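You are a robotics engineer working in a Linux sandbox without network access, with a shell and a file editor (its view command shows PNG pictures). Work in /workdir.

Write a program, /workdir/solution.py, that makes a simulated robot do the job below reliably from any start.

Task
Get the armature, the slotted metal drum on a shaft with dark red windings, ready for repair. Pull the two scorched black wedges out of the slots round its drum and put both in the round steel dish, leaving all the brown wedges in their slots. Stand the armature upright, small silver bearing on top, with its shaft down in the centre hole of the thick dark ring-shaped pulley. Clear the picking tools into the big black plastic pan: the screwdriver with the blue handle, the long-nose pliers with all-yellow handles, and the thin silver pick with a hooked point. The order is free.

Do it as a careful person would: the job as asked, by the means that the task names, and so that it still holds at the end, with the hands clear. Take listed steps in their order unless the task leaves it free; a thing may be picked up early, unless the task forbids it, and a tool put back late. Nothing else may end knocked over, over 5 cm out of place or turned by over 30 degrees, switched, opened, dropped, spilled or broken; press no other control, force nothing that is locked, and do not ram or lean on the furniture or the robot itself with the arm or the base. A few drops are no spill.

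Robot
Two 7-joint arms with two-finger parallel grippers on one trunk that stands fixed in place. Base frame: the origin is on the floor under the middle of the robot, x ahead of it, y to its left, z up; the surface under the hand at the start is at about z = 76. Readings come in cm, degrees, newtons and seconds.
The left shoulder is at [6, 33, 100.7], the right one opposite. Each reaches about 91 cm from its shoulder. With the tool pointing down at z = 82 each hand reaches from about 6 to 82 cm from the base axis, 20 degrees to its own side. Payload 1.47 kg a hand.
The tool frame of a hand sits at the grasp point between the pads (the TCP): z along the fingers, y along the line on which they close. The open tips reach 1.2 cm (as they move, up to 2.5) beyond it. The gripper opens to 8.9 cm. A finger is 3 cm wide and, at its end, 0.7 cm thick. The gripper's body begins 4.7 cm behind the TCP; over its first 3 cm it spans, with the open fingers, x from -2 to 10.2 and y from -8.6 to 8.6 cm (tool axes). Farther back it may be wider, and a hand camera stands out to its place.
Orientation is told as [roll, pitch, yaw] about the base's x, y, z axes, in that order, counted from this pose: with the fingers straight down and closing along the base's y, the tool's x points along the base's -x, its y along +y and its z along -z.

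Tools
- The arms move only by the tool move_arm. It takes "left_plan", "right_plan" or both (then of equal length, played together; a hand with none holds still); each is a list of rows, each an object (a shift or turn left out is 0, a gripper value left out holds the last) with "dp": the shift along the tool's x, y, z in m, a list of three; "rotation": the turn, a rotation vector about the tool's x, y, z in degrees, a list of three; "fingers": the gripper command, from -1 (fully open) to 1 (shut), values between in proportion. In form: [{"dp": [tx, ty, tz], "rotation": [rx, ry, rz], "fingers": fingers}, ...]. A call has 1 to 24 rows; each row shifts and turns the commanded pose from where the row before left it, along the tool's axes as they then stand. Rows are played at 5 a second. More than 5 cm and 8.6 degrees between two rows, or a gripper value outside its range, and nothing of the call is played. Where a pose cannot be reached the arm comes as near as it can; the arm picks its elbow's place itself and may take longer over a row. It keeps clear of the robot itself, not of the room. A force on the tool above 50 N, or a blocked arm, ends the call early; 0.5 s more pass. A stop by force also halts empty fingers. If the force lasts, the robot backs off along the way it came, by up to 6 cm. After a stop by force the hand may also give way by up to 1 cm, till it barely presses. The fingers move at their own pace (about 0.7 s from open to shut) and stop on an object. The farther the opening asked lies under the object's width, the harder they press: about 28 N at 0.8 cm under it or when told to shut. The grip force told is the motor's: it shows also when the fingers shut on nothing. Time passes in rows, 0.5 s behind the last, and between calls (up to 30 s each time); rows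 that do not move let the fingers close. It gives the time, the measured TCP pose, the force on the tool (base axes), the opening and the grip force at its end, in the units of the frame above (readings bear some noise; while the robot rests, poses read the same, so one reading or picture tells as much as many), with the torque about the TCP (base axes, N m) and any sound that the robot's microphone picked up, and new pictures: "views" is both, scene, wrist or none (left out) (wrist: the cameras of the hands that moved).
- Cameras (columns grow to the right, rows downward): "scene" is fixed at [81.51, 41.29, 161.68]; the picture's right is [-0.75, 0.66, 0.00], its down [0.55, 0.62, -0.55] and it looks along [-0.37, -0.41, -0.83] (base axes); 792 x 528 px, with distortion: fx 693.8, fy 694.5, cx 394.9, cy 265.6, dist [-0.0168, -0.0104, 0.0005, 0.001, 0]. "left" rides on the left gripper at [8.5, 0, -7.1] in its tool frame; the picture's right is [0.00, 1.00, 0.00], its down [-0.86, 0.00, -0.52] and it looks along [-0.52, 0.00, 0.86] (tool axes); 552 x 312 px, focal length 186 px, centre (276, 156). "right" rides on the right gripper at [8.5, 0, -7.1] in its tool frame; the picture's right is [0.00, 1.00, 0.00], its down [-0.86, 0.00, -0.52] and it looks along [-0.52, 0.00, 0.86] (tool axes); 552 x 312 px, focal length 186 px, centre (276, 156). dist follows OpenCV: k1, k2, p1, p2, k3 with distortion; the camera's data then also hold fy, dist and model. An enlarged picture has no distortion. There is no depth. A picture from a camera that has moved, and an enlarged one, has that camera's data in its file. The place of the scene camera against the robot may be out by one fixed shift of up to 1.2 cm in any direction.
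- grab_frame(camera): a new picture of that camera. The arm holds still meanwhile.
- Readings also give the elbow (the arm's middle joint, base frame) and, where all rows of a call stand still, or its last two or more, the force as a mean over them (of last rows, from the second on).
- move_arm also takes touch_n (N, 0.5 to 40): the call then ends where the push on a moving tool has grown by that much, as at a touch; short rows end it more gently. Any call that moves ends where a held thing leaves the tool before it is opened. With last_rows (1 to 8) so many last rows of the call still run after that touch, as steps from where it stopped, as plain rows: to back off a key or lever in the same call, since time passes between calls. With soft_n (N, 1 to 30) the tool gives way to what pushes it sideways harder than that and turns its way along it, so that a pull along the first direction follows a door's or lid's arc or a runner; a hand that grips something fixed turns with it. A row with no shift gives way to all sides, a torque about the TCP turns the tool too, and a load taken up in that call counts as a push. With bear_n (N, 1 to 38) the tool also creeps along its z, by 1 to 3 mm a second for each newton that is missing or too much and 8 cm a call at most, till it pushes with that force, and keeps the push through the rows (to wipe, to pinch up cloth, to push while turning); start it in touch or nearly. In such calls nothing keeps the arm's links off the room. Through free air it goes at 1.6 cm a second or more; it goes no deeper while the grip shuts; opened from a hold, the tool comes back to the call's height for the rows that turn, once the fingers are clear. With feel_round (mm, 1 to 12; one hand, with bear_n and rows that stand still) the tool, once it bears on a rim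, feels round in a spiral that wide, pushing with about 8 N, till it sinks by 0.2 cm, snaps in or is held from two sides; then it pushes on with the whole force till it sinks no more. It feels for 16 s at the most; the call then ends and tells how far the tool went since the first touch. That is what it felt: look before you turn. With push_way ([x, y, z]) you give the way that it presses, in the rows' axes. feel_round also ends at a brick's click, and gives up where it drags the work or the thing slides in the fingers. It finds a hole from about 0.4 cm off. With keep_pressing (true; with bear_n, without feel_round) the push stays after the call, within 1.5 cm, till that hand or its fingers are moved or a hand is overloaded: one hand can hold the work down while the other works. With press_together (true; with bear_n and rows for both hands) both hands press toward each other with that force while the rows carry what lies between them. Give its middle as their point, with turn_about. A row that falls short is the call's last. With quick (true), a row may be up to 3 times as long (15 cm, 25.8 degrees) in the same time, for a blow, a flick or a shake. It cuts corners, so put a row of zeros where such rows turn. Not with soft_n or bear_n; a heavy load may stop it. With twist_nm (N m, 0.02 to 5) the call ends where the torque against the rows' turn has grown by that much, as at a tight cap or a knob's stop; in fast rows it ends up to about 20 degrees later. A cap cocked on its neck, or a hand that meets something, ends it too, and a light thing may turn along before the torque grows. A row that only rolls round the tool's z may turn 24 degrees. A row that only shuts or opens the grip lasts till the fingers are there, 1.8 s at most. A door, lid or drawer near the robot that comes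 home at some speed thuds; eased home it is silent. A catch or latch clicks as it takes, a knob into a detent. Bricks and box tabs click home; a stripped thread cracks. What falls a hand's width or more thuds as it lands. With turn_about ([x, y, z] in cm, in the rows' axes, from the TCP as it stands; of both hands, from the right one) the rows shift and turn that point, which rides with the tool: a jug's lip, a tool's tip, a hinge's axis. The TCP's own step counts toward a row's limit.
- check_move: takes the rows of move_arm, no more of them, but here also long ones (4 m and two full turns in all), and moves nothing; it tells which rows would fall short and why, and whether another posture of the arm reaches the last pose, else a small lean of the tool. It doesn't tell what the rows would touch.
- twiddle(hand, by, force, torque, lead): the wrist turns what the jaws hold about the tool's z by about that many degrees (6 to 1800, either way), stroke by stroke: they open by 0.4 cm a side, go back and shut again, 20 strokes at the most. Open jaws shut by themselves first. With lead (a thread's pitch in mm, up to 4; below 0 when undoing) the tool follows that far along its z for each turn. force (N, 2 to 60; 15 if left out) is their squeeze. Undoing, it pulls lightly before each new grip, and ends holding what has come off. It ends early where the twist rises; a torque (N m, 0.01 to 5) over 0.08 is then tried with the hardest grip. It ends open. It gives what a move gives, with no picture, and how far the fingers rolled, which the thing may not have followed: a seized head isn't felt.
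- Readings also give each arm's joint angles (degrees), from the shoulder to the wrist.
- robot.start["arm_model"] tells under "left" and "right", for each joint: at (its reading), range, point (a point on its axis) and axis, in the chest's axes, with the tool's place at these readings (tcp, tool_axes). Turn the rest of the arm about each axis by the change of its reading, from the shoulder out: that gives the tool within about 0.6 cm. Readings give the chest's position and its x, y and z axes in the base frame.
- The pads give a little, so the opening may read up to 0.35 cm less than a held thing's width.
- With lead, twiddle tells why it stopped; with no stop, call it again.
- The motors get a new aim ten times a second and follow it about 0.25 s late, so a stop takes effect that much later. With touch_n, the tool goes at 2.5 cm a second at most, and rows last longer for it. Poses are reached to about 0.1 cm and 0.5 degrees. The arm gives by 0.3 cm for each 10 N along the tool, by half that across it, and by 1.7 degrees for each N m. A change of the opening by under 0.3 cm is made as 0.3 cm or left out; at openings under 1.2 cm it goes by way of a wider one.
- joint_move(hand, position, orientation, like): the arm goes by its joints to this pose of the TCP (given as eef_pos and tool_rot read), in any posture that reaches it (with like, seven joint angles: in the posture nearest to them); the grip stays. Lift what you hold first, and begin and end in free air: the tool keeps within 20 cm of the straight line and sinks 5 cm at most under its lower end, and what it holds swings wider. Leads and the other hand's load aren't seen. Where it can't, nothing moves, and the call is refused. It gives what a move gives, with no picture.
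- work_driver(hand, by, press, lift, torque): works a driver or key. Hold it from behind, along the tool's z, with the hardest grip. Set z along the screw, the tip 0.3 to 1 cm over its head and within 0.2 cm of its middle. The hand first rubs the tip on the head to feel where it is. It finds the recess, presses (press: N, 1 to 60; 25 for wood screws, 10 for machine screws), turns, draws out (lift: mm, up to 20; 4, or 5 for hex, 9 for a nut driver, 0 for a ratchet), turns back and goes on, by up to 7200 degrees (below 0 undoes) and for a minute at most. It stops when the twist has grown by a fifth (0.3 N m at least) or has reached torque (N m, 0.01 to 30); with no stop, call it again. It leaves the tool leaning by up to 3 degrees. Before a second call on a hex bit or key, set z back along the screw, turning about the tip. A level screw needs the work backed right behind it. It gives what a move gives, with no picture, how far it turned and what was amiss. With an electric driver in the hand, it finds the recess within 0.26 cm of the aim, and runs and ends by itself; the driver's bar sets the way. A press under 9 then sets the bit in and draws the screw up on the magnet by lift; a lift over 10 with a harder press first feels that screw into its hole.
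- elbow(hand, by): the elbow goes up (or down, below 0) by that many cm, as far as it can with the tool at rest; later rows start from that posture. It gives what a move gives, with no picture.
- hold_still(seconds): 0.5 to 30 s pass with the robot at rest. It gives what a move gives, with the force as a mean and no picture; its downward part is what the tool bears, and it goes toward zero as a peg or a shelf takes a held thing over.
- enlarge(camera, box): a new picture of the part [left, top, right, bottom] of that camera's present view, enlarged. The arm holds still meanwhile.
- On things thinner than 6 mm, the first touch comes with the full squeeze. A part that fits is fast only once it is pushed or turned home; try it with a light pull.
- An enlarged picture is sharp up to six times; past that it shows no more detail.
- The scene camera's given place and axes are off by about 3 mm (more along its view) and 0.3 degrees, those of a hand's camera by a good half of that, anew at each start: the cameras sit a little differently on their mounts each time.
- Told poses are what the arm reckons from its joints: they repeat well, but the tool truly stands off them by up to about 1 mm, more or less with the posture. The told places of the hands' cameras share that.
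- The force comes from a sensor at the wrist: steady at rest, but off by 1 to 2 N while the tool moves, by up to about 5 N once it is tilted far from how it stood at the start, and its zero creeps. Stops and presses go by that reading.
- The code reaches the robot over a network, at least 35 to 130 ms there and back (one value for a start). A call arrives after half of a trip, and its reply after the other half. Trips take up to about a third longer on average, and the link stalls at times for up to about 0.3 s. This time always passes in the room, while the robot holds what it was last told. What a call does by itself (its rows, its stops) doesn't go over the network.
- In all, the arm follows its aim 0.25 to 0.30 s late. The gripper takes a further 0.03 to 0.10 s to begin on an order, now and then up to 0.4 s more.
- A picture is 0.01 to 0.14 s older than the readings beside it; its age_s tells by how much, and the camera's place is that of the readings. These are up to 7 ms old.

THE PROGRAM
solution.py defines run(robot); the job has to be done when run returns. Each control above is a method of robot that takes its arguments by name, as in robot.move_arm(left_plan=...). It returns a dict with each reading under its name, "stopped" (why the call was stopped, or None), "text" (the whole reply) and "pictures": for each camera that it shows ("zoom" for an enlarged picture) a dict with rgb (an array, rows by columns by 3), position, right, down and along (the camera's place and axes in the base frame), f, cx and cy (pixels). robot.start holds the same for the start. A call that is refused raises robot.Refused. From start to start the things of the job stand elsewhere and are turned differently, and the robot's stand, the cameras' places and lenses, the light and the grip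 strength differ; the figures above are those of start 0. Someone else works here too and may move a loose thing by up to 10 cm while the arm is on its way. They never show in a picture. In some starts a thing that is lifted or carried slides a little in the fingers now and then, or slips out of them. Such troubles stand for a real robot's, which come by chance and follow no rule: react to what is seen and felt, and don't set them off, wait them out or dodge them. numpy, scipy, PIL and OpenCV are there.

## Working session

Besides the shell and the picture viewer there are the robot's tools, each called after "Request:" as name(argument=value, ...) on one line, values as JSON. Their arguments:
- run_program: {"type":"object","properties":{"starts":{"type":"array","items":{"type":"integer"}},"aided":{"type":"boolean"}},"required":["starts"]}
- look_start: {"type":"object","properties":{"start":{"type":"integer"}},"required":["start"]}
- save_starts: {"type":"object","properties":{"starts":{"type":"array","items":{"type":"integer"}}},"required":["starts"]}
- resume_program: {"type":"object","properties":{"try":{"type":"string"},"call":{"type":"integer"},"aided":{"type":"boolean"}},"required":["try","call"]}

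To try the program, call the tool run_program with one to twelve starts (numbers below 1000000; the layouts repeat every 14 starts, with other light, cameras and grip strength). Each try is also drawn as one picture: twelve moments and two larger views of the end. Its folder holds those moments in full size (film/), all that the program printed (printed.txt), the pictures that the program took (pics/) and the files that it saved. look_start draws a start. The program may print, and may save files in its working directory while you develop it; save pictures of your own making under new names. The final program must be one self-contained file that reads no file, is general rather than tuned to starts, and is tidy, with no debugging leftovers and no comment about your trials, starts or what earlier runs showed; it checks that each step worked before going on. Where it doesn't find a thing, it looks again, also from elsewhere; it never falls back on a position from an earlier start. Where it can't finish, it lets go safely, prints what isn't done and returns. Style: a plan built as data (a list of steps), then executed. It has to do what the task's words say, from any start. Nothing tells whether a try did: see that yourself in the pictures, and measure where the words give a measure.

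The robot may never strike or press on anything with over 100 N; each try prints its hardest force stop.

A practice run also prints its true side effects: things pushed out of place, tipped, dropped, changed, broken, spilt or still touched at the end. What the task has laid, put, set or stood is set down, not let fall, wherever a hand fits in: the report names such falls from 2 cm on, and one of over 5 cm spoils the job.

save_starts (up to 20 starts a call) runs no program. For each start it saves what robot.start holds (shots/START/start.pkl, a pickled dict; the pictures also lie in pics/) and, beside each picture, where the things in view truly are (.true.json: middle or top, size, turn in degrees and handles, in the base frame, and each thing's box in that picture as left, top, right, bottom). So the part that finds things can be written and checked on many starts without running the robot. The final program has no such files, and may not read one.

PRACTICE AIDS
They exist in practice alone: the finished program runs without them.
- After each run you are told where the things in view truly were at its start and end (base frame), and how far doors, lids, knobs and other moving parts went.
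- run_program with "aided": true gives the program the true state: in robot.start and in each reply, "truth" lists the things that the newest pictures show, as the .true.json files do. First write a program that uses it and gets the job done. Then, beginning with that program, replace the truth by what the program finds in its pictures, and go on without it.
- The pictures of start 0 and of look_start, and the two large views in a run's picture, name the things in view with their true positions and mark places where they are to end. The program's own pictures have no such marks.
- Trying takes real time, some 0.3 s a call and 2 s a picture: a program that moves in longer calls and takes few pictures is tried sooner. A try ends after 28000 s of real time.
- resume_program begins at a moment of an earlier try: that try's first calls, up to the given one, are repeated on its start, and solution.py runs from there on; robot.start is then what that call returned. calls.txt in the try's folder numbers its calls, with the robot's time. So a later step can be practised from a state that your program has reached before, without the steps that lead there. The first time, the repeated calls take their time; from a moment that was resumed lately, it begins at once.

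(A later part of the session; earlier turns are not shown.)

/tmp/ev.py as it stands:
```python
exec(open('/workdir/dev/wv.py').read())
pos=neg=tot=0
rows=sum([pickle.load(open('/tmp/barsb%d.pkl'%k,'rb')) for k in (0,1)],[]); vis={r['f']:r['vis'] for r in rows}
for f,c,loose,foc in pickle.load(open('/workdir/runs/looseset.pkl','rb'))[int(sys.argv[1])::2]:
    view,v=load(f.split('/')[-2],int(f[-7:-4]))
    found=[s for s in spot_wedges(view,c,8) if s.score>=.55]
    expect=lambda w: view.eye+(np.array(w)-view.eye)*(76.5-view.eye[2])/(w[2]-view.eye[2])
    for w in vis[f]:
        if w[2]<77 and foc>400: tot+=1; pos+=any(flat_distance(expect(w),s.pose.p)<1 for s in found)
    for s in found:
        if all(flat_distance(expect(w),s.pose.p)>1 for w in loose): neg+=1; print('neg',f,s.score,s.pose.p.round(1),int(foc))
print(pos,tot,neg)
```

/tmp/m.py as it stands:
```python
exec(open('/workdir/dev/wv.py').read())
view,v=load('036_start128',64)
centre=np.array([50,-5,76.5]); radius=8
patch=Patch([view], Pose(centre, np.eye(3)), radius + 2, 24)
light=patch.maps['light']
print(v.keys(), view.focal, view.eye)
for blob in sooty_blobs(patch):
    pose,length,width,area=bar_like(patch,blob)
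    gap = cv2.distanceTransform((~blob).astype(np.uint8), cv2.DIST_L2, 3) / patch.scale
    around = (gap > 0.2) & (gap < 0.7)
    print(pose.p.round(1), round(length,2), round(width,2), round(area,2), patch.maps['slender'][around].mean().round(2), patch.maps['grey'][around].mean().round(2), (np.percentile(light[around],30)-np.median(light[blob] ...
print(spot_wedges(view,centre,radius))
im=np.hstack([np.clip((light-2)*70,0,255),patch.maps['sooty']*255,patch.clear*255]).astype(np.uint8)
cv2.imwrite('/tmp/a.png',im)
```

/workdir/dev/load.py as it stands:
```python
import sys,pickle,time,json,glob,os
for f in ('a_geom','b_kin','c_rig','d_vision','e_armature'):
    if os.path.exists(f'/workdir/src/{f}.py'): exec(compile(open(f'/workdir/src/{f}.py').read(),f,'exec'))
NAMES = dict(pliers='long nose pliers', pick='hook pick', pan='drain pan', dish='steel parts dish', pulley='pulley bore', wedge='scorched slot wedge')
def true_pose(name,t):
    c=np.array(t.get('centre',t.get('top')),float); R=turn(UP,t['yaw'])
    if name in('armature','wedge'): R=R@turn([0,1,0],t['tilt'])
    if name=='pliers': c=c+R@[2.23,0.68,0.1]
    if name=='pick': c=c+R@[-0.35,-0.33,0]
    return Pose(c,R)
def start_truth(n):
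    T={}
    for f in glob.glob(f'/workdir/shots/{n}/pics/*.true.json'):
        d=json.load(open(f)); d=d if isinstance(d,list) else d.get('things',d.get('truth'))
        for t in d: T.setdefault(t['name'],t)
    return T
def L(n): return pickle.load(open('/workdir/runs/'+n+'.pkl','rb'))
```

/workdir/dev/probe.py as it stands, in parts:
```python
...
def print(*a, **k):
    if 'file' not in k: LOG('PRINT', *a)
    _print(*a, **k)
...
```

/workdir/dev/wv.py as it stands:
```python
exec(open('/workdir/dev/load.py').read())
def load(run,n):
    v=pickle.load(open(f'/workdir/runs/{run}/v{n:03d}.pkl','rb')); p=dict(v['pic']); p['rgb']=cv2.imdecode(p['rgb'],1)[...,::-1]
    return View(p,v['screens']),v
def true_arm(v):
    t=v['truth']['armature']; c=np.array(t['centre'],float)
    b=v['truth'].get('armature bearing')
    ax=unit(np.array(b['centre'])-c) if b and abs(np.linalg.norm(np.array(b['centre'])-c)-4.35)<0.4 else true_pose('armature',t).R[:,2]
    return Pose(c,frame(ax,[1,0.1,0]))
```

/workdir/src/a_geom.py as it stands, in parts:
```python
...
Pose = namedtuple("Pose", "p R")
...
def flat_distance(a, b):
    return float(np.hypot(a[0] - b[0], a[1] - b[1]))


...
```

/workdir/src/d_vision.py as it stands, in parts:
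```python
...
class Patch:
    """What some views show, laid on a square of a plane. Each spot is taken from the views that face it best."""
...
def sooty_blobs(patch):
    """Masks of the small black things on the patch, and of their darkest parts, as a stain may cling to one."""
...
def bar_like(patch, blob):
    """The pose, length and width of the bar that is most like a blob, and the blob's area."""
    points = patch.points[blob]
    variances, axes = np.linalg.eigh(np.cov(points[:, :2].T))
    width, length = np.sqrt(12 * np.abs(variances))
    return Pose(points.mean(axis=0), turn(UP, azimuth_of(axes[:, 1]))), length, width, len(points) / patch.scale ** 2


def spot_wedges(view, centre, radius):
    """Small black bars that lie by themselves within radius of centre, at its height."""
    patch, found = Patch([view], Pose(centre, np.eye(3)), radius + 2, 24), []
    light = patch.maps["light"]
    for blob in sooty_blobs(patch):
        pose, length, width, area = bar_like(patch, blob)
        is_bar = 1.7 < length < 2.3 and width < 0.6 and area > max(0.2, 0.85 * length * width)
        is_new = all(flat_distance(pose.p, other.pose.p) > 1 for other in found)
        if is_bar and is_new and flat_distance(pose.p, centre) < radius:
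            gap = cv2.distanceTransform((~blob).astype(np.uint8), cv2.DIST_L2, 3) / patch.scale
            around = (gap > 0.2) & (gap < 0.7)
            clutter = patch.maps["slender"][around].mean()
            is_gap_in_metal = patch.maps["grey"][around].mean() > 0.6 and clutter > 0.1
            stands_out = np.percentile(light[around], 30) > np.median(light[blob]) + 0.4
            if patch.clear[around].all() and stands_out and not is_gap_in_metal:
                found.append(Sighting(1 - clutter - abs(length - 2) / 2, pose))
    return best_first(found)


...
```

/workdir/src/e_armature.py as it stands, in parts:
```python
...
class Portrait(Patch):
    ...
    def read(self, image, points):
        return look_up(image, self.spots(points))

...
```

```bash
cd /workdir; cat src/h_job.py src/i_plan.py
```

```text
# --------------------------------------------------------------------------- the work

ARMATURE_WEIGHT = 5.0
LANES = {"screwdriver": (0.0, 1.2), "pliers": (1.8, -3.0), "pick": (0.0, 4.4)}     # along and across the pan

Load = namedtuple("Load", "name hand width trail")      # the trail leads from where the thing can be put back


def berths(name, holder, occupied):
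    """The poses in which a thing's middle may be laid in the pan or the dish."""
    if name == "wedge":
        spot = at_height(holder.p, DISH_FLOOR) + 2.2 * heading(-90 + 180 * occupied)
        return [Pose(spot, turn(UP, yaw)) for yaw in range(0, 360, 45)]
    R = turn(UP, wrap(azimuth_of(holder.R[:, 0]) - 45, 180) + 45)
    along, across = LANES[name]
    lane = at_height(holder.p, TABLE + 0.4) + across * R[:, 1]
    return [Pose(lane + along * way[:, 0], way) for way in (R, rolled(R))]


class Job:
    """The checks and actions that the steps of the plan are made of."""

    def __init__(self, robot):
        self.rig = Rig(robot)
        self.eyes = Eyes(self.rig)
        self.load = None
        self.tried = []             # the ways begun so far; a new try prefers another
        self.pulled = 0             # wedges that are out of their slots,
        self.in_dish = 0            # and that were last seen in the dish
        self.tried_slots = []       # directions from the armature's axis in which the fingers have been at work
        self.mishaps = []           # where a wedge may lie loose, the latest place first

    # ----- shared moves

    def begin(self, topic, routes):
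        """Bring a hand to the start of the best route, with the other one out of the way."""
        def repeats(route):
            return self.tried.count((topic, route.hand, route.detail[:-1]))

        routes = [route._replace(cost=route.cost + 3 * repeats(route)) for route in routes]
        route = self.rig.begin(routes, lambda route: self.rig.park(OTHER[route.hand]))
        self.tried.append((topic, route.hand, route.detail[:-1]))
        return route

    def feel(self, hand, pose, force=3.0, step=0.3):
        """Creep to a pose; gives how far short of it a touch ended the move."""
        self.rig.slide(hand, [pose], step=step, swing=3.0, touch_n=force)
        return float(np.linalg.norm(self.rig.pose(hand).p - pose.p))

    def approach(self, hand, pose):
        if self.feel(hand, pose, 4.0, 1.5) > 1.0:
            raise Setback("the hand met something on its way")

    def clasp(self, hand, width, slack):
        got = self.rig.set_opening(hand, 0)
        if abs(got - width) > slack:
            self.rig.set_opening(hand, got + 1.2)
            raise Setback(f"the fingers closed to {got:.2f} cm, not on something {width} cm wide")
        return got

    def note_whereabouts(self):
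        """Remember that the load has come down below the hand."""
        below = level(self.rig.pose(self.load.hand).p, TABLE)
        self.eyes.known[self.load.name] = below
        if self.load.name in ("wedge", "armature"):
            self.mishaps.insert(0, below.p)

    def check_hold(self, stopped):
        name, hand, width, _ = self.load
        if "left the tool" in (stopped or "") or self.rig.opening(hand) < 0.6 * width - 0.03:
            self.note_whereabouts()
            self.load = None
            raise Setback(f"the {name} slipped out of the fingers")

    def carry(self, poses, step=2.5):
        hand = self.load.hand
        stopped = self.rig.slide(hand, poses, step=step)
        self.check_hold(stopped)
        if stopped or not self.rig.is_at(hand, poses[-1], within=1.0):
            self.load.trail.extend(poses[:np.argmin([distance(pose, self.rig.pose(hand)) for pose in poses])])
            raise Setback(f"the carry fell short: {stopped or 'out of reach'}")
        self.load.trail.extend(poses)

    def lower(self, depth, force):
        """Take the load down till it rests, about depth lower; gives by how much it came to rest too high."""
        start = self.rig.pose(self.load.hand)
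        self.check_hold(self.rig.slide(self.load.hand, [shifted(start, -(depth + 1.2) * UP)], step=0.35, touch_n=force))
        return depth - start.p[2] + self.rig.pose(self.load.hand).p[2]

    def let_go(self, hand, spread):
        self.rig.set_opening(hand, min(FULL_OPENING, self.rig.opening(hand) + spread))
        self.load = None

    def put_back(self):
        """Take the load back the way it came, and set it down."""
        hand, trail = self.load.hand, self.load.trail
        self.rig.slide(hand, trail[:0:-1], step=1.5, swing=6.0, touch_n=10.0)
        here = self.rig.pose(hand)
        self.feel(hand, Pose(at_height(here.p, TABLE + 1.5), here.R), 3.0)
        self.note_whereabouts()
        self.let_go(hand, 1.3)

    def withdraw(self):
        """Put down what is still held, and bring both hands up clear of everything."""
        if self.load:
            self.put_back()
        for hand in SIDE:
            here = self.rig.pose(hand)
            if here.p[2] < CRUISE - 1:
                if self.rig.is_gripping(hand):
                    self.let_go(hand, 1.6)
                away = unit(UP - here.R[:, 2]) if here.R[2, 2] < -0.8 else -here.R[:, 2]
                self.rig.slide(hand, [shifted(here, 7 * away)], step=1.5)
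                self.rig.rise(hand)

    def lay_in(self, holder, berth):
        """Set the load down at the berth that it has been brought over, following the holder if that has moved."""
        name, hand = self.load.name, self.load.hand
        for _ in range(3 if holder else 0):
            options = berths(name, self.eyes.follow(holder, hand), self.in_dish)
            before, berth = berth, max(options, key=lambda option: option.R[:, 0] @ berth.R[:, 0])
            if flat_distance(before.p, berth.p) < 0.5:
                break
            self.carry([carried(self.rig.pose(hand), before, berth)])
        too_high = self.lower(CARRY - berth.p[2], 1.5 if name == "wedge" else 4.0)
        if too_high > 1.8 and name == "wedge":      # so light a touch may be the wavering of the force sensor
            too_high = self.lower(too_high, 2.5)
        if not -1.1 < too_high < 2.8:
            self.eyes.known.pop(holder, None)
            raise Setback(f"the {name} did not come down where it should")
        if name == "wedge" and not holder:
            self.note_whereabouts()
        self.let_go(hand, 1.4 if name == "wedge" else 0.9)
        self.eyes.known[name] = Pose(berth.p - GRIPS[name].middle * berth.R[:, 0], berth.R)

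    # ----- things that lie flat

    def pinch(self, name, hand, grasp, station, floor):
        """Feel down to the bench on both sides of a thing, and shut the fingers on it."""
        rig, grip = self.rig, GRIPS[name]
        width, lever = grip.widths[station], abs(grip.stations[station]) + FINGER_WIDTH / 2
        opening = rig.set_opening(hand, width + grip.spread + lever * np.radians(self.eyes.gapes.get(name, 0)))
        growth = tip_reach(width) - tip_reach(opening)
        on_mat = backed(grasp, -growth)
        self.approach(hand, shifted(on_mat, 3.5 * UP))
        self.feel(hand, shifted(on_mat, -0.9 * UP))
        if MAT + rig.pose(hand).p[2] - on_mat.p[2] > floor + grip.highest:
            raise Setback(f"the fingers did not get down beside the {name}")
        rig.slide(hand, [shifted(backed(rig.pose(hand), growth), -grip.press * UP)])
        self.load = Load(name, hand, self.clasp(hand, width, grip.slack), [rig.pose(hand)])

    def fetch(self, name, holder):
        """Pick a thing up and lay it in the holder, or half way there if no one hand reaches both."""
        rig, eyes = self.rig, self.eyes
        thing, places = eyes.known[name], berths(name, eyes.recall(holder), self.in_dish)
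        dish, armature = eyes.recall("dish"), eyes.known.get("armature")
        try:
            route = self.begin(name, fetch_routes(rig, name, thing, places, dish, armature))
        except OutOfReach:
            holder, spot = None, eyes.bare_spot()
            places = [Pose(spot, turn(UP, yaw)) for yaw in (0, 180)]
            route = self.begin(name, fetch_routes(rig, name, thing, places, dish, armature))
        hand, how = route.hand, route.detail
        berth = max(places, key=lambda place: place.R[:, 0] @ turn(UP, how.yaw) @ thing.R[:, 0])

        rig.set_opening(hand, FULL_OPENING)
        self.approach(hand, route.poses[1])
        seen = eyes.confirm(name, hand)
        swivel = wrap(azimuth_of(seen.R[:, 0]) - azimuth_of(thing.R[:, 0]), SHAPES[name].period)
        if has_moved(thing, seen) or abs(swivel) > 15:
            raise Setback(f"the {name} has been moved")
        thing = Pose(seen.p, turn(UP, swivel) @ thing.R)
        grasp = flat_grasp(name, thing, how)
        floor = DISH_FLOOR if flat_distance(grasp.p, dish.p) < extent("dish") - 1 else TABLE
        self.pinch(name, hand, grasp, how.station, floor)
        self.carry(flat_carry(name, thing, rig.pose(hand), berth, how.yaw - swivel, dish))
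        self.lay_in(holder, berth)

    def tool_is_in_pan(self, name):
        tool, pan = self.eyes.find(name), self.eyes.recall("pan")
        if flat_distance(tool.p, pan.p) < 25:
            pan = self.eyes.find("pan")
        along, across, _ = (tool.p + GRIPS[name].middle * tool.R[:, 0] - pan.p) @ pan.R
        return abs(along) < 9.5 and abs(across) < 6.8

    def clear_tool(self, name):
        self.fetch(name, "pan")

    # ----- the armature

    def seated(self):
        """The pose of the armature in its seat, where it was seen last."""
        return level(self.eyes.known["armature"].p, SEATED)

    def armature_stands(self):
        return self.eyes.is_in_pulley(self.eyes.find("armature"))

    def take_armature(self, route):
        """Grip the armature by its drum and see that it comes up; gives where it lay and the grasp."""
        rig, hand = self.rig, route.hand
        rig.set_opening(hand, FULL_OPENING)
        self.approach(hand, route.poses[1])
        armature = self.eyes.armature_at(hand, self.eyes.known["armature"], 0.3)
        if has_moved(self.eyes.known["armature"], armature):
            raise Setback("the armature has been moved")
        grasp = drum_grasp(armature, route.detail)
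        self.approach(hand, backed(grasp, 5.5))
        unladen = rig.rest(hand)
        if self.feel(hand, grasp) > 0.6:
            raise Setback("the fingers met something on the way down")
        self.load = Load("armature", hand, self.clasp(hand, 2 * DRUM_RADIUS, 0.4), [grasp])
        self.tried_slots, self.eyes.overview = [], []
        self.carry([shifted(grasp, 0.9 * UP)], step=0.3)
        if (unladen - rig.rest(hand))[2] < 0.65 * ARMATURE_WEIGHT:
            raise Setback("the armature slid in the fingers instead of coming up")
        return armature, grasp

    def right_armature(self):
        """Lay the armature down again in the open, in a way from which it can be stood."""
        pulley = self.eyes.recall("pulley")
        route = self.begin("righting", righting_routes(self.rig, self.eyes.known["armature"], pulley))
        armature, grasp = self.take_armature(route)
        self.carry(tipping_carry(self.rig.arms[route.hand], armature, grasp, pulley, route.detail))
        held = carried(armature, grasp, self.rig.pose(route.hand))
        self.lower(held.p[2] - LYING, 4.0)
        self.let_go(route.hand, FULL_OPENING)
        self.eyes.known["armature"] = Pose(at_height(held.p, LYING), held.R)

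    def turn_armature(self, out):
        """Turn the seated armature so that the slot at `out` faces the hands, or as far as one grip goes."""
        route = self.begin("turning", turning_routes(self.rig, self.seated(), self.eyes.known["pulley"], out))
        self.carry(turning_carry(*self.take_armature(route), route.detail.yaw))
        self.lower(0.9, 4.0)
        self.let_go(route.hand, FULL_OPENING)

    def stand_armature(self):
        rig, eyes = self.rig, self.eyes
        if eyes.known["armature"].R[2, 2] < -0.3:
            return self.right_armature()
        wedges, pulley = eyes.wedges(2 - self.pulled), eyes.recall("pulley")
        try:
            route = self.begin("armature", stand_routes(rig, eyes.known["armature"], pulley, wedges))
        except OutOfReach:
            return self.right_armature()
        hand = route.hand
        armature, grasp = self.take_armature(route)
        self.carry(tipping_carry(rig.arms[hand], armature, grasp, pulley, route.detail))

        pulley = eyes.follow("pulley", hand)
        here = rig.pose(hand)
        held = eyes.armature_at(hand, carried(armature, grasp, here), 1.5)
        held = Pose(held.p, frame(held.R[:, 2], -here.R[:, 2]))
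        above = carried(here, held, Pose(at_height(pulley.p, OVER_PULLEY), frame(UP, held.R[:, 0])))
        self.carry([Pose(at_height(here.p, above.p[2]), above.R), above])
        if not -1.1 < self.lower(OVER_PULLEY - SEATED, 4.0) < 1.2:
            eyes.known.pop("pulley")
            raise Setback("the shaft missed the hole")
        self.let_go(hand, FULL_OPENING)
        eyes.known["armature"] = level(pulley.p, SEATED)

    # ----- the wedges

    def dish_holds(self, count):
        if self.pulled >= count:
            self.in_dish = min(self.pulled, self.eyes.wedges_in_dish())
        return self.in_dish >= count

    def loose_wedge(self):
        """Whether a wedge lies loose at the place of some mishap."""
        return any(self.eyes.loose_wedge(place) for place in self.mishaps[:3])

    def clear_wedge(self, _count):
        """Bring one more wedge to the dish: one that has fallen, else one from its slot."""
        if self.pulled > self.in_dish and self.loose_wedge():
            return self.fetch("wedge", "dish")
        if self.pulled == 2:
            raise Lost("a wedge is nowhere to be seen")
        if not self.armature_stands():
            return self.stand_armature()
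        wedges = self.eyes.wedges(1, self.tried_slots)
        if wedges:
            try:
                return self.pull_wedge(wedges[0])
            except OutOfReach:
                self.withdraw()
        elif self.pulled == self.in_dish and self.loose_wedge():
            self.pulled += 1
            return self.fetch("wedge", "dish")
        self.turn_armature(wedges[0] if wedges else heading(WEDGES_FACE + 150))

    def steady(self, hand, other_heading):
        """Take the armature by its bearing, if that is within reach, nudging it toward the middle of the pulley."""
        seat = level(0.4 * self.seated().p + 0.6 * self.eyes.known["pulley"].p, SEATED)
        try:
            route = self.rig.begin(steady_routes(self.rig, hand, seat, other_heading))
        except OutOfReach:
            return
        self.rig.set_opening(hand, 4.4)
        self.approach(hand, route.poses[1])
        if self.feel(hand, route.poses[2]) > 0.8:
            raise Setback("the fingers met something on the way to the bearing")
        self.clasp(hand, 2.4, 0.45)

    def pull_wedge(self, out):
        rig, eyes = self.rig, self.eyes
        berth = berths("wedge", eyes.recall("dish"), self.in_dish)[0]
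        route = self.begin("pull", pull_routes(rig, self.seated(), unit(out * [1, 1, 0]), berth.p))
        hand = route.hand
        rig.set_opening(hand, FULL_OPENING)
        self.approach(hand, route.poses[1])
        self.steady(OTHER[hand], azimuth_of(-out))
        self.tried_slots.append(out)
        slots = eyes.slots_from(hand, 30)
        if not slots or slots[0].score < 0.6 * SURE_OF_WEDGE:
            raise Setback("the wedge is not where it seemed to be")
        out = unit(slots[0].way * [1, 1, 0])
        grasp = wedge_grasp(self.seated(), out, route.detail)
        rig.set_opening(hand, 1.7)
        self.approach(hand, backed(grasp, 1.6))
        self.feel(hand, backed(grasp, -0.8), 1.5, 0.2)
        rig.slide(hand, [backed(rig.pose(hand), 0.14)])
        width = self.clasp(hand, 0.25, 0.19)

        way = wedge_carry(rig.pose(hand), out, berth.p, route.poses[-1].R)
        rig.slide(hand, way[:1], step=0.2)
        if rig.opening(hand) < 0.5 * width:
            self.mishaps.insert(0, rig.pose(hand).p + 4 * out)
            raise Setback("the fingers slid off the wedge")
        self.pulled, self.load = self.pulled + 1, Load("wedge", hand, width, [])
        self.carry(way[1:])
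        self.load.trail.clear()
        self.lay_in("dish", berth)


# --------------------------------------------------------------------------- the plan

Step = namedtuple("Step", "goal check action arguments")
PLAN = [
    Step("the armature stands upright in the pulley", Job.armature_stands, Job.stand_armature, ()),
    Step("one scorched wedge lies in the dish", Job.dish_holds, Job.clear_wedge, (1,)),
    Step("both scorched wedges lie in the dish", Job.dish_holds, Job.clear_wedge, (2,)),
    Step("the pick lies in the pan", Job.tool_is_in_pan, Job.clear_tool, ("pick",)),
    Step("the screwdriver lies in the pan", Job.tool_is_in_pan, Job.clear_tool, ("screwdriver",)),
    Step("the pliers lie in the pan", Job.tool_is_in_pan, Job.clear_tool, ("pliers",)),
    Step("both scorched wedges still lie in the dish", Job.dish_holds, Job.clear_wedge, (2,)),
    Step("the armature still stands in the pulley", Job.armature_stands, Job.stand_armature, ()),
]
TRIES, PASSES = 6, 2
FAULTS = (Setback, LookupError, ValueError, cv2.error)      # a fit can break down on a picture that shows too little


def carry_out(job, step):
    """Act till the step's check holds; gives whether it does."""
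    tries = 0
    while tries <= TRIES:
        try:
            if step.check(job, *step.arguments):
                return True
            if tries < TRIES:
                step.action(job, *step.arguments)
        except FAULTS as fault:
            print(f"{type(fault).__name__} on the way to '{step.goal}': {fault}.")
            tries += 2 * isinstance(fault, Lost)
        with suppress(Setback):
            job.withdraw()
        tries += 1
    return False


def run(robot):
    job = Job(robot)
    for _ in range(PASSES):
        undone = [step for step in PLAN if not carry_out(job, step)]
        if not undone:
            break
    for hand in SIDE:
        with suppress(Setback):
            job.rig.park(hand)
    print("Not done: " + "; ".join(step.goal for step in undone) + "." if undone else "The job is done.")
```

View /tmp/a.png

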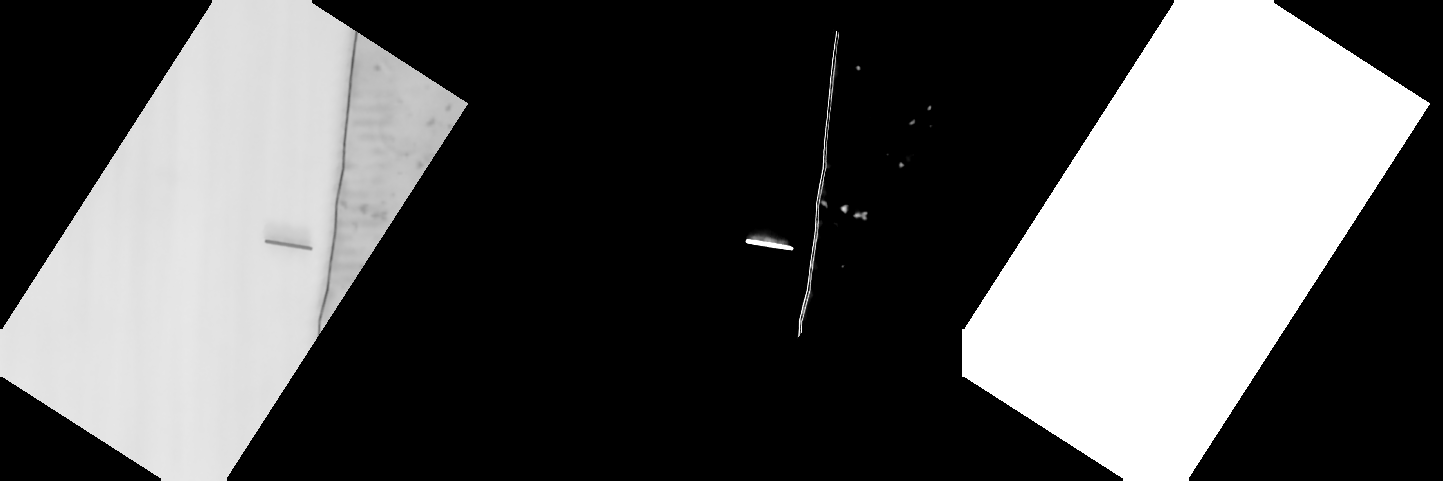

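```bash
cd /workdir; cat > /tmp/ev2.py <<'EOF'
exec(open('/workdir/dev/wv.py').read())
out=[]
for f,c,loose,foc in pickle.load(open('/workdir/runs/looseset.pkl','rb'))[int(sys.argv[1])::2]:
    view,v=load(f.split('/')[-2],int(f[-7:-4]))
    radius=8
    patch=Patch([view], Pose(c, np.eye(3)), radius + 2, 24)
    light=patch.maps['light']
    expect=lambda w: view.eye+(np.array(w)-view.eye)*(76.5-view.eye[2])/(w[2]-view.eye[2])
    for blob in sooty_blobs(patch):
        pose,length,width,area=bar_like(patch,blob)
        is_bar = 1.7 < length < 2.3 and width < 0.6 and area > max(0.2, 0.85 * length * width)
        if not is_bar or flat_distance(pose.p,c)>radius: continue
        gap = cv2.distanceTransform((~blob).astype(np.uint8), cv2.DIST_L2, 3) / patch.scale
        around = (gap > 0.2) & (gap < 0.7)
        clutter=patch.maps['slender'][around].mean(); grey=patch.maps['grey'][around].mean()
        con=np.percentile(light[around],30)-np.median(light[blob])
        true=any(flat_distance(expect(w),pose.p)<1 for w in loose)
        if patch.clear[around].all() and con>0.4 and 1-clutter-abs(length-2)/2>=.55:
            out.append((f,true,clutter,grey,con,length,width,foc,pose.p))
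pickle.dump(out,open('/tmp/ev2_%s.pkl'%sys.argv[1],'wb'))
EOF
(python3 /tmp/ev2.py 0 & python3 /tmp/ev2.py 1; wait); python3 - <<'EOF'
import pickle
o=pickle.load(open('/tmp/ev2_0.pkl','rb'))+pickle.load(open('/tmp/ev2_1.pkl','rb'))
print(len(o))
for r in o:
    if r[3]>0.6 and r[2]>0.1 or not r[1]: print(r[0][-22:],r[1],*['%.2f'%x for x in r[2:8]],r[8].round(1))
EOF
```

```text
730
s/023_start77/v148.pkl True 0.12 0.80 1.14 1.99 0.41 910.40 [46.7  8.3 76.5]
s/023_start77/v148.pkl True 0.12 0.79 1.15 1.93 0.34 910.40 [46.7  8.3 76.5]
s/023_start77/v148.pkl True 0.12 0.79 1.15 1.90 0.33 910.40 [46.7  8.3 76.5]
/028_start122/v047.pkl True 0.12 1.00 1.48 2.04 0.40 906.30 [ 46.9 -25.2  76.5]
/028_start122/v059.pkl True 0.12 1.00 1.48 2.06 0.40 908.80 [ 46.9 -25.2  76.5]
```

```bash
cd /workdir; sed -i 's/mean() > 0.6 and clutter > 0.1$/mean() > 0.6 and clutter > 0.2/' src/d_vision.py; grep -n "is_gap_in_metal" src/d_vision.py; ./build.sh; (python3 /tmp/ev.py 0 & python3 /tmp/ev.py 1; wait); python3 /tmp/m.py | tail -1; awk 'length>120' solution.py; tail -5 solution.py; cat src/f_routes.py
```

```text
330:            is_gap_in_metal = patch.maps["grey"][around].mean() > 0.6 and clutter > 0.2
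332:            if patch.clear[around].all() and stands_out and not is_gap_in_metal:
1873 solution.py
121 132 0
119 126 0
       [ 0.        ,  0.        ,  1.        ]])), gape=0)]
            break
    for hand in SIDE:
        with suppress(Setback):
            job.rig.park(hand)
    print("Not done: " + "; ".join(step.goal for step in undone) + "." if undone else "The job is done.")


# --------------------------------------------------------------------------- grasps and routes

# Places along a thing to take it by, its widths there, their slack, the extra opening on the way down,
# how high above the bench the finger tips may stop, how far they press into it as they shut, and the thing's middle.
# A very thin thing is nipped by the low corners of leaning fingers, which stand aside by toe for that.
Grip = namedtuple("Grip", "stations widths slack spread highest press middle toe", defaults=(0.0,))
GRIPS = {
    "screwdriver": Grip((-6.5, -5.0), (2.6, 2.6), 0.45, 1.1, 1.7, -0.05, 0.0),
    "pliers": Grip((-3.2, 1.0, -5.4), (3.95, 1.9, 4.3), 0.6, 1.15, 0.85, 0.0, -2.2),
    "pick": Grip((1.9, 0.6, 3.4), (0.85, 0.85, 0.85), 0.2, 1.5, 0.85, -0.03, 0.6),
    "wedge": Grip((0.0,), (0.3,), 0.22, 1.4, 0.7, 0.4, 0.0, toe=0.85),
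}
LEAN_COSTS = {0: 0, 10: 1, 18: 3, 28: 7, -15: 6}
MAT = TABLE + 0.5
DISH_FLOOR = TABLE + 1.4
OVER_PULLEY = SEATED + 5.0      # heights of the armature's middle: with its shaft clear of the pulley,
OVER_MAT = SEATED + 2.4         # and clear of the small things on the mat
WEDGES_FACE = -142.0            # the azimuth from which one hand reaches both wedges while the other steadies
CARRY = TABLE + 8.0             # finger tips with a light thing in them pass over the rims at this height
FINGER_WIDTH = 3.0
HAND_CORNERS = np.array([(x, s * y, z) for s in (-1, 1) for x, y, z in
                         [(2, 3, -4.7), (2, 7, -4.7), (-2, 3, -4.7), (-2, 7, -4.7), (6, 2, -4.7), (10, 2, -4.7),
                          (1.5, 4, -2), (-1.5, 4, -2)]])
OPEN_TIPS = np.array([(x, s * y, 1.5) for s in (-1, 1) for x in (-1.5, 1.5) for y in (4.4, 5.2)])

Fetch = namedtuple("Fetch", "station way lean yaw")
Stand = namedtuple("Stand", "side slant camera_up tilt yaw")
Pull = namedtuple("Pull", "tilt skew")


def flat_grasp(name, thing, how):
    """The pose in which the fingers straddle a thing that lies flat, their lowest corners on the mat."""
    grip = GRIPS[name]
    R = leaning(azimuth_of(thing.R[:, 0]) + how.way, how.lean)
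    point = at_height(thing.p + grip.stations[how.station] * thing.R[:, 0], MAT)
    aside = 0.4 * FINGER_WIDTH * R[2, 0] + grip.toe * np.sign(how.lean)
    lowest_corner = 0.5 * FINGER_WIDTH * abs(R[2, 0]) * UP + aside * R[:, 0] * [1, 1, 0]
    return Pose(point + lowest_corner - tip_reach(grip.widths[how.station]) * R[:, 2], R)


def turning_point(start, goal, dish):
    """A point between start and the robot from which the way to goal passes wide of the dish, if it can."""
    def room(point):
        return min(13, round(min(flat_distance(point + f * (goal - point), dish.p) for f in np.linspace(0, 1, 9))))

    return max((np.array([min(start[0], goal[0] + ahead), *start[1:]]) for ahead in (12, 16, 20, 24)), key=room)


def flat_carry(name, thing, grasp, berth, yaw, dish):
    """Lift the thing, draw it off the clutter toward the robot, then turn it and bring it over its berth."""
    rise = (CARRY + tip_reach(0) - grasp.p[2]) * UP
    lifted, middle = shifted(grasp, rise), thing.p + GRIPS[name].middle * thing.R[:, 0] + rise
    corner = turning_point(middle, berth.p, dish)
    drawn = shifted(lifted, corner - middle)
    return [lifted, drawn] + swung(drawn, corner, yaw, at_height(berth.p, middle[2]))


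def crowding(pose, armature):
    """A cost for a hand whose body comes close to the armature."""
    if armature is None:
        return 0.0
    corners = pose.p + HAND_CORNERS @ pose.R.T
    gap = min(np.linalg.norm(corners - armature.p - s * armature.R[:, 2], axis=1).min() - r
              for s, r in ((0.0, 4.0), (2.8, 1.6), (4.6, 1.2)))
    return 8.0 * max(0.0, 2.5 - gap)


def fetch_routes(rig, name, thing, berths, dish, armature):
    grip, routes = GRIPS[name], []
    leans = [lean for lean in LEAN_COSTS if lean or not grip.toe]
    for hand, station, way, lean in itertools.product(SIDE, range(len(grip.stations)), (0, 180), leans):
        grasp = flat_grasp(name, thing, Fetch(station, way, lean, 0))
        hover = shifted(grasp, 6 * UP)
        cost = 3 * station + LEAN_COSTS[lean] + crowding(grasp, armature)
        for berth in berths:
            for yaw in both_ways(azimuth_of(berth.R[:, 0]) - azimuth_of(thing.R[:, 0])):
                carry = flat_carry(name, thing, grasp, berth, yaw, dish)
                poses = [rig.over(hand, hover), hover, grasp] + carry + [shifted(carry[-1], -8 * UP)]
                routes.append(Route(hand, poses, cost + abs(yaw) / 90, Fetch(station, way, lean, round(yaw))))
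    return routes


def side_frame(armature, side):
    """The armature's axes, the first pointing to the side that the hand comes from.

    That side is an azimuth where it stands, and an angle from the top where it lies."""
    if stands(armature):
        return frame(armature.R[:, 2], heading(side))
    return frame(armature.R[:, 2], UP) @ turn(UP, side)


def drum_grasp(armature, how):
    """The pose with the fingers on two sides of the drum and the hand slanting off the armature's axis."""
    R = side_frame(armature, how.side) @ turn([0, 1, 0], how.slant)
    tips = armature.p - 0.13 * armature.R[:, 2] - 1.1 * R[:, 2] - 0.4 * R[:, 0]
    return Pose(tips + tip_reach(2 * DRUM_RADIUS) * R[:, 2], frame(-R[:, 2], R[:, 0] * (-1 if how.camera_up else 1)))


def facing(armature, side):
    """The azimuth to which the hand's side of the armature points once it has been tipped upright."""
    return side if stands(armature) else azimuth_of(-armature.R[:, 2])


def carried(grasp, thing, goal):
    """Where the hand that holds the thing so has to be for the thing to be at goal."""
    Q = goal.R @ thing.R.T
    return Pose(goal.p + Q @ (grasp.p - thing.p), Q @ grasp.R)


def scrapes(pose):
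    """Whether the body of the hand comes down among the things on the mat."""
    return (pose.p + HAND_CORNERS @ pose.R.T)[:, 2].min() < TABLE + 2.8 or pose.R[2, 2] > -0.45


def stubbing(grasp, pulley):
    """A cost for open fingers that would come down on the pulley or the mat before they are round the drum."""
    tips = grasp.p + OPEN_TIPS @ grasp.R.T
    ground = np.where(np.linalg.norm((tips - pulley.p)[:, :2], axis=1) < extent("pulley") + 0.3, pulley.p[2], MAT)
    return 25 * max(0.0, np.max(ground - tips[:, 2]))


def drum_grasps(rig, armature, pulley, slants):
    """Routes as far as a grasp on the drum."""
    sides = range(80, 281, 20) if stands(armature) else (0, 15, -15, 25, -25)
    for hand, side, slant, camera_up in itertools.product(SIDE, sides, slants, (True, False)):
        how = Stand(side, slant, camera_up, 0, 0)
        grasp = drum_grasp(armature, how)
        hover = backed(grasp, 7)
        if not scrapes(grasp):
            cost = stubbing(grasp, pulley) + (abs(side - 180) / 30 if stands(armature) else abs(side) / 8)
            yield Route(hand, [rig.over(hand, hover), hover, grasp], cost, how)


def extended(route, poses, cost, how):
    return Route(route.hand, route.poses + poses, route.cost + cost, how)


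def tipping_carry(arm, armature, grasp, pulley, how):
    """Lift the armature, turn it where the arm has room, and hold it at its new tilt just short of the pulley."""
    off = (armature.p - pulley.p) * [1, 1, 0]
    in_front = np.linalg.norm(off) > 11.5 and unit(off)[0] < -0.7
    middle = at_height(armature.p, max(LYING, armature.p[2]) + 2.6 if in_front else OVER_PULLEY)
    lifted = shifted(grasp, middle - armature.p)
    turning = swung(lifted, middle, how.yaw, middle)
    inward = max((arm.drawn_in(pose, 2.0).p - pose.p for pose in turning), key=np.linalg.norm)
    short = (at_height(pulley.p, OVER_MAT) + 12 * unit(off + inward) if in_front
             else at_height(pulley.p, OVER_PULLEY) + 12 * heading(180))
    goal = Pose(short, turn(UP, facing(armature, how.side) + how.yaw) @ turn([0, 1, 0], -how.tilt))
    tipped = carried(grasp, Pose(armature.p, side_frame(armature, how.side)), goal)
    return [lifted] + [shifted(pose, inward) for pose in [lifted] + turning] + [tipped]


def stand_routes(rig, armature, pulley, wedges):
    """Ways to stand the armature in the pulley, cheapest where its scorched wedges come to face the hands."""
    routes = []
    for route in drum_grasps(rig, armature, pulley, (45, 53, 37, 60)):
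        grasp, (side, slant, camera_up, _, _) = route.poses[-1], route.detail
        held = Pose(armature.p, side_frame(armature, side))
        offset = azimuth_of(np.sum(wedges, axis=0) @ held.R) if len(wedges) else 0.0
        for end in WEDGES_FACE - 9 + np.array([0, -8, 8, -18, -30, -45, -60, -80, 20]):
            seated = carried(grasp, held, Pose(at_height(pulley.p, SEATED), turn(UP, end)))
            seating = [shifted(seated, (OVER_PULLEY - SEATED) * UP), seated]
            miss = abs(wrap(end + offset - WEDGES_FACE))
            for yaw in both_ways(end - facing(armature, side)):
                how = route.detail._replace(yaw=round(yaw))
                carry = tipping_carry(rig.arms[route.hand], armature, grasp, pulley, how)
                cost = 20 * np.tanh(miss / 70) + abs(yaw) / 90 + abs(slant - 45) / 5 + 6 * (not camera_up)
                routes.append(extended(route, carry + seating, cost, how))
    return [route for route in routes if not scrapes(route.poses[-1])]


def turning_carry(armature, grasp, yaw):
    """Turn the armature about its axis, lifted off its seat but with the shaft in the hole."""
    return swung(shifted(grasp, 0.9 * UP), armature.p, yaw, armature.p)


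def turning_routes(rig, armature, pulley, out):
    """Ways to turn the seated armature, cheapest where they bring the slot at `out` to face the hands."""
    wanted, routes = wrap(WEDGES_FACE - azimuth_of(out)), []
    for route, share in itertools.product(drum_grasps(rig, armature, pulley, (45, 53, 37)), (1, 0.75, 0.55, 0.35)):
        how = route.detail._replace(yaw=round(share * wanted))
        cost = abs(wanted - how.yaw) / 5 + abs(how.slant - 45) / 5 + 6 * (not how.camera_up)
        routes.append(extended(route, turning_carry(armature, route.poses[-1], how.yaw), cost, how))
    return routes


def righting_routes(rig, armature, pulley):
    """Ways to lay the armature down in front of the pulley: bearing up, or else at least turned toward the robot."""
    tilts, routes = {RESTING_TILTS[0], round(np.degrees(np.arccos(armature.R[2, 2])))}, []
    grasps = drum_grasps(rig, armature, pulley, range(30, 151, 15))
    for route, tilt, yaw in itertools.product(grasps, tilts, range(-180, 181, 45)):
        grasp, how = route.poses[-1], route.detail._replace(tilt=tilt, yaw=yaw)
        carry = tipping_carry(rig.arms[route.hand], armature, grasp, pulley, how)
        laid = Pose(at_height(carry[-1].p, LYING), carry[-1].R)
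        cost = abs(yaw) / 45 + 8 * (2 + grasp.R[2, 2] + laid.R[2, 2])
        if tilt != RESTING_TILTS[0]:
            cost += 15 + 15 * max(0.0, 0.3 - heading(facing(armature, how.side) + yaw)[0])
        routes.append(extended(route, carry + [laid], cost, how))
    return [route for route in routes if not scrapes(route.poses[-1])]


def wedge_grasp(armature, out, how):
    """The pose with the finger tips against the drum's upper edge, on either side of a wedge."""
    R = leaning(azimuth_of(-out) + how.skew, how.tilt)
    edge = armature.p + DRUM_RADIUS * out + DRUM_TOP * armature.R[:, 2]
    return Pose(edge + 0.33 * R[:, 0] - (tip_reach(0) - 0.03) * R[:, 2], R)


def wedge_carry(grasp, out, berth, release):
    """Draw the wedge up out of its slot and away from the armature, and bring it over its berth."""
    drawn = shifted(grasp, 1.6 * UP)
    return [drawn, shifted(drawn, 5 * out), Pose(at_height(berth, CARRY) - tip_reach(0) * release[:, 2], release)]


def pull_routes(rig, armature, out, berth):
    routes = []
    for hand, tilt, skew, lean in itertools.product(SIDE, (45, 54, 62), (0, -9, 9), (0, 22)):
        how = Pull(tilt, skew)
        grasp = wedge_grasp(armature, out, how)
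        hover = backed(grasp, 2)
        outward = azimuth_of(berth - rig.arms[hand].shoulder)
        aside = 0 if lean else 20 * np.sign(wrap(azimuth_of(-out) - outward))
        carry = wedge_carry(grasp, out, berth, leaning(outward + aside, lean))
        viewpoint = shifted(grasp, 11 * out + 4 * UP)
        poses = [rig.over(hand, viewpoint), viewpoint, hover, grasp] + carry + [shifted(carry[-1], -8 * UP)]
        routes.append(Route(hand, poses, (tilt - 45) / 4 + abs(skew) + lean / 10 + 8 * (hand == "left"), how))
    return routes


def bearing_grasp(armature, R):
    """The pose with the lower corners of the fingers on the bearing."""
    upward = R[:, 0] * np.sign(R[2, 0])
    return Pose(armature.p + 3.7 * armature.R[:, 2] + 1.5 * upward - 2.2 * R[:, 2], R)


def steady_routes(rig, hand, armature, other_heading):
    """Ways to take the standing armature by its bearing, well aside of the other hand."""
    routes = []
    for apart, tilt, camera_up in itertools.product((90, 100, 115), (50, 60, 40), (False, True)):
        R = leaning(other_heading - SIDE[hand] * apart, tilt)
        grasp = bearing_grasp(armature, R if camera_up else rolled(R))
        hover = backed(grasp, 7)
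        cost = abs(apart - 100) / 5 + abs(tilt - 50) / 4 + 10 * camera_up
        routes.append(Route(hand, [rig.over(hand, hover), hover, grasp], cost))
    return routes
```

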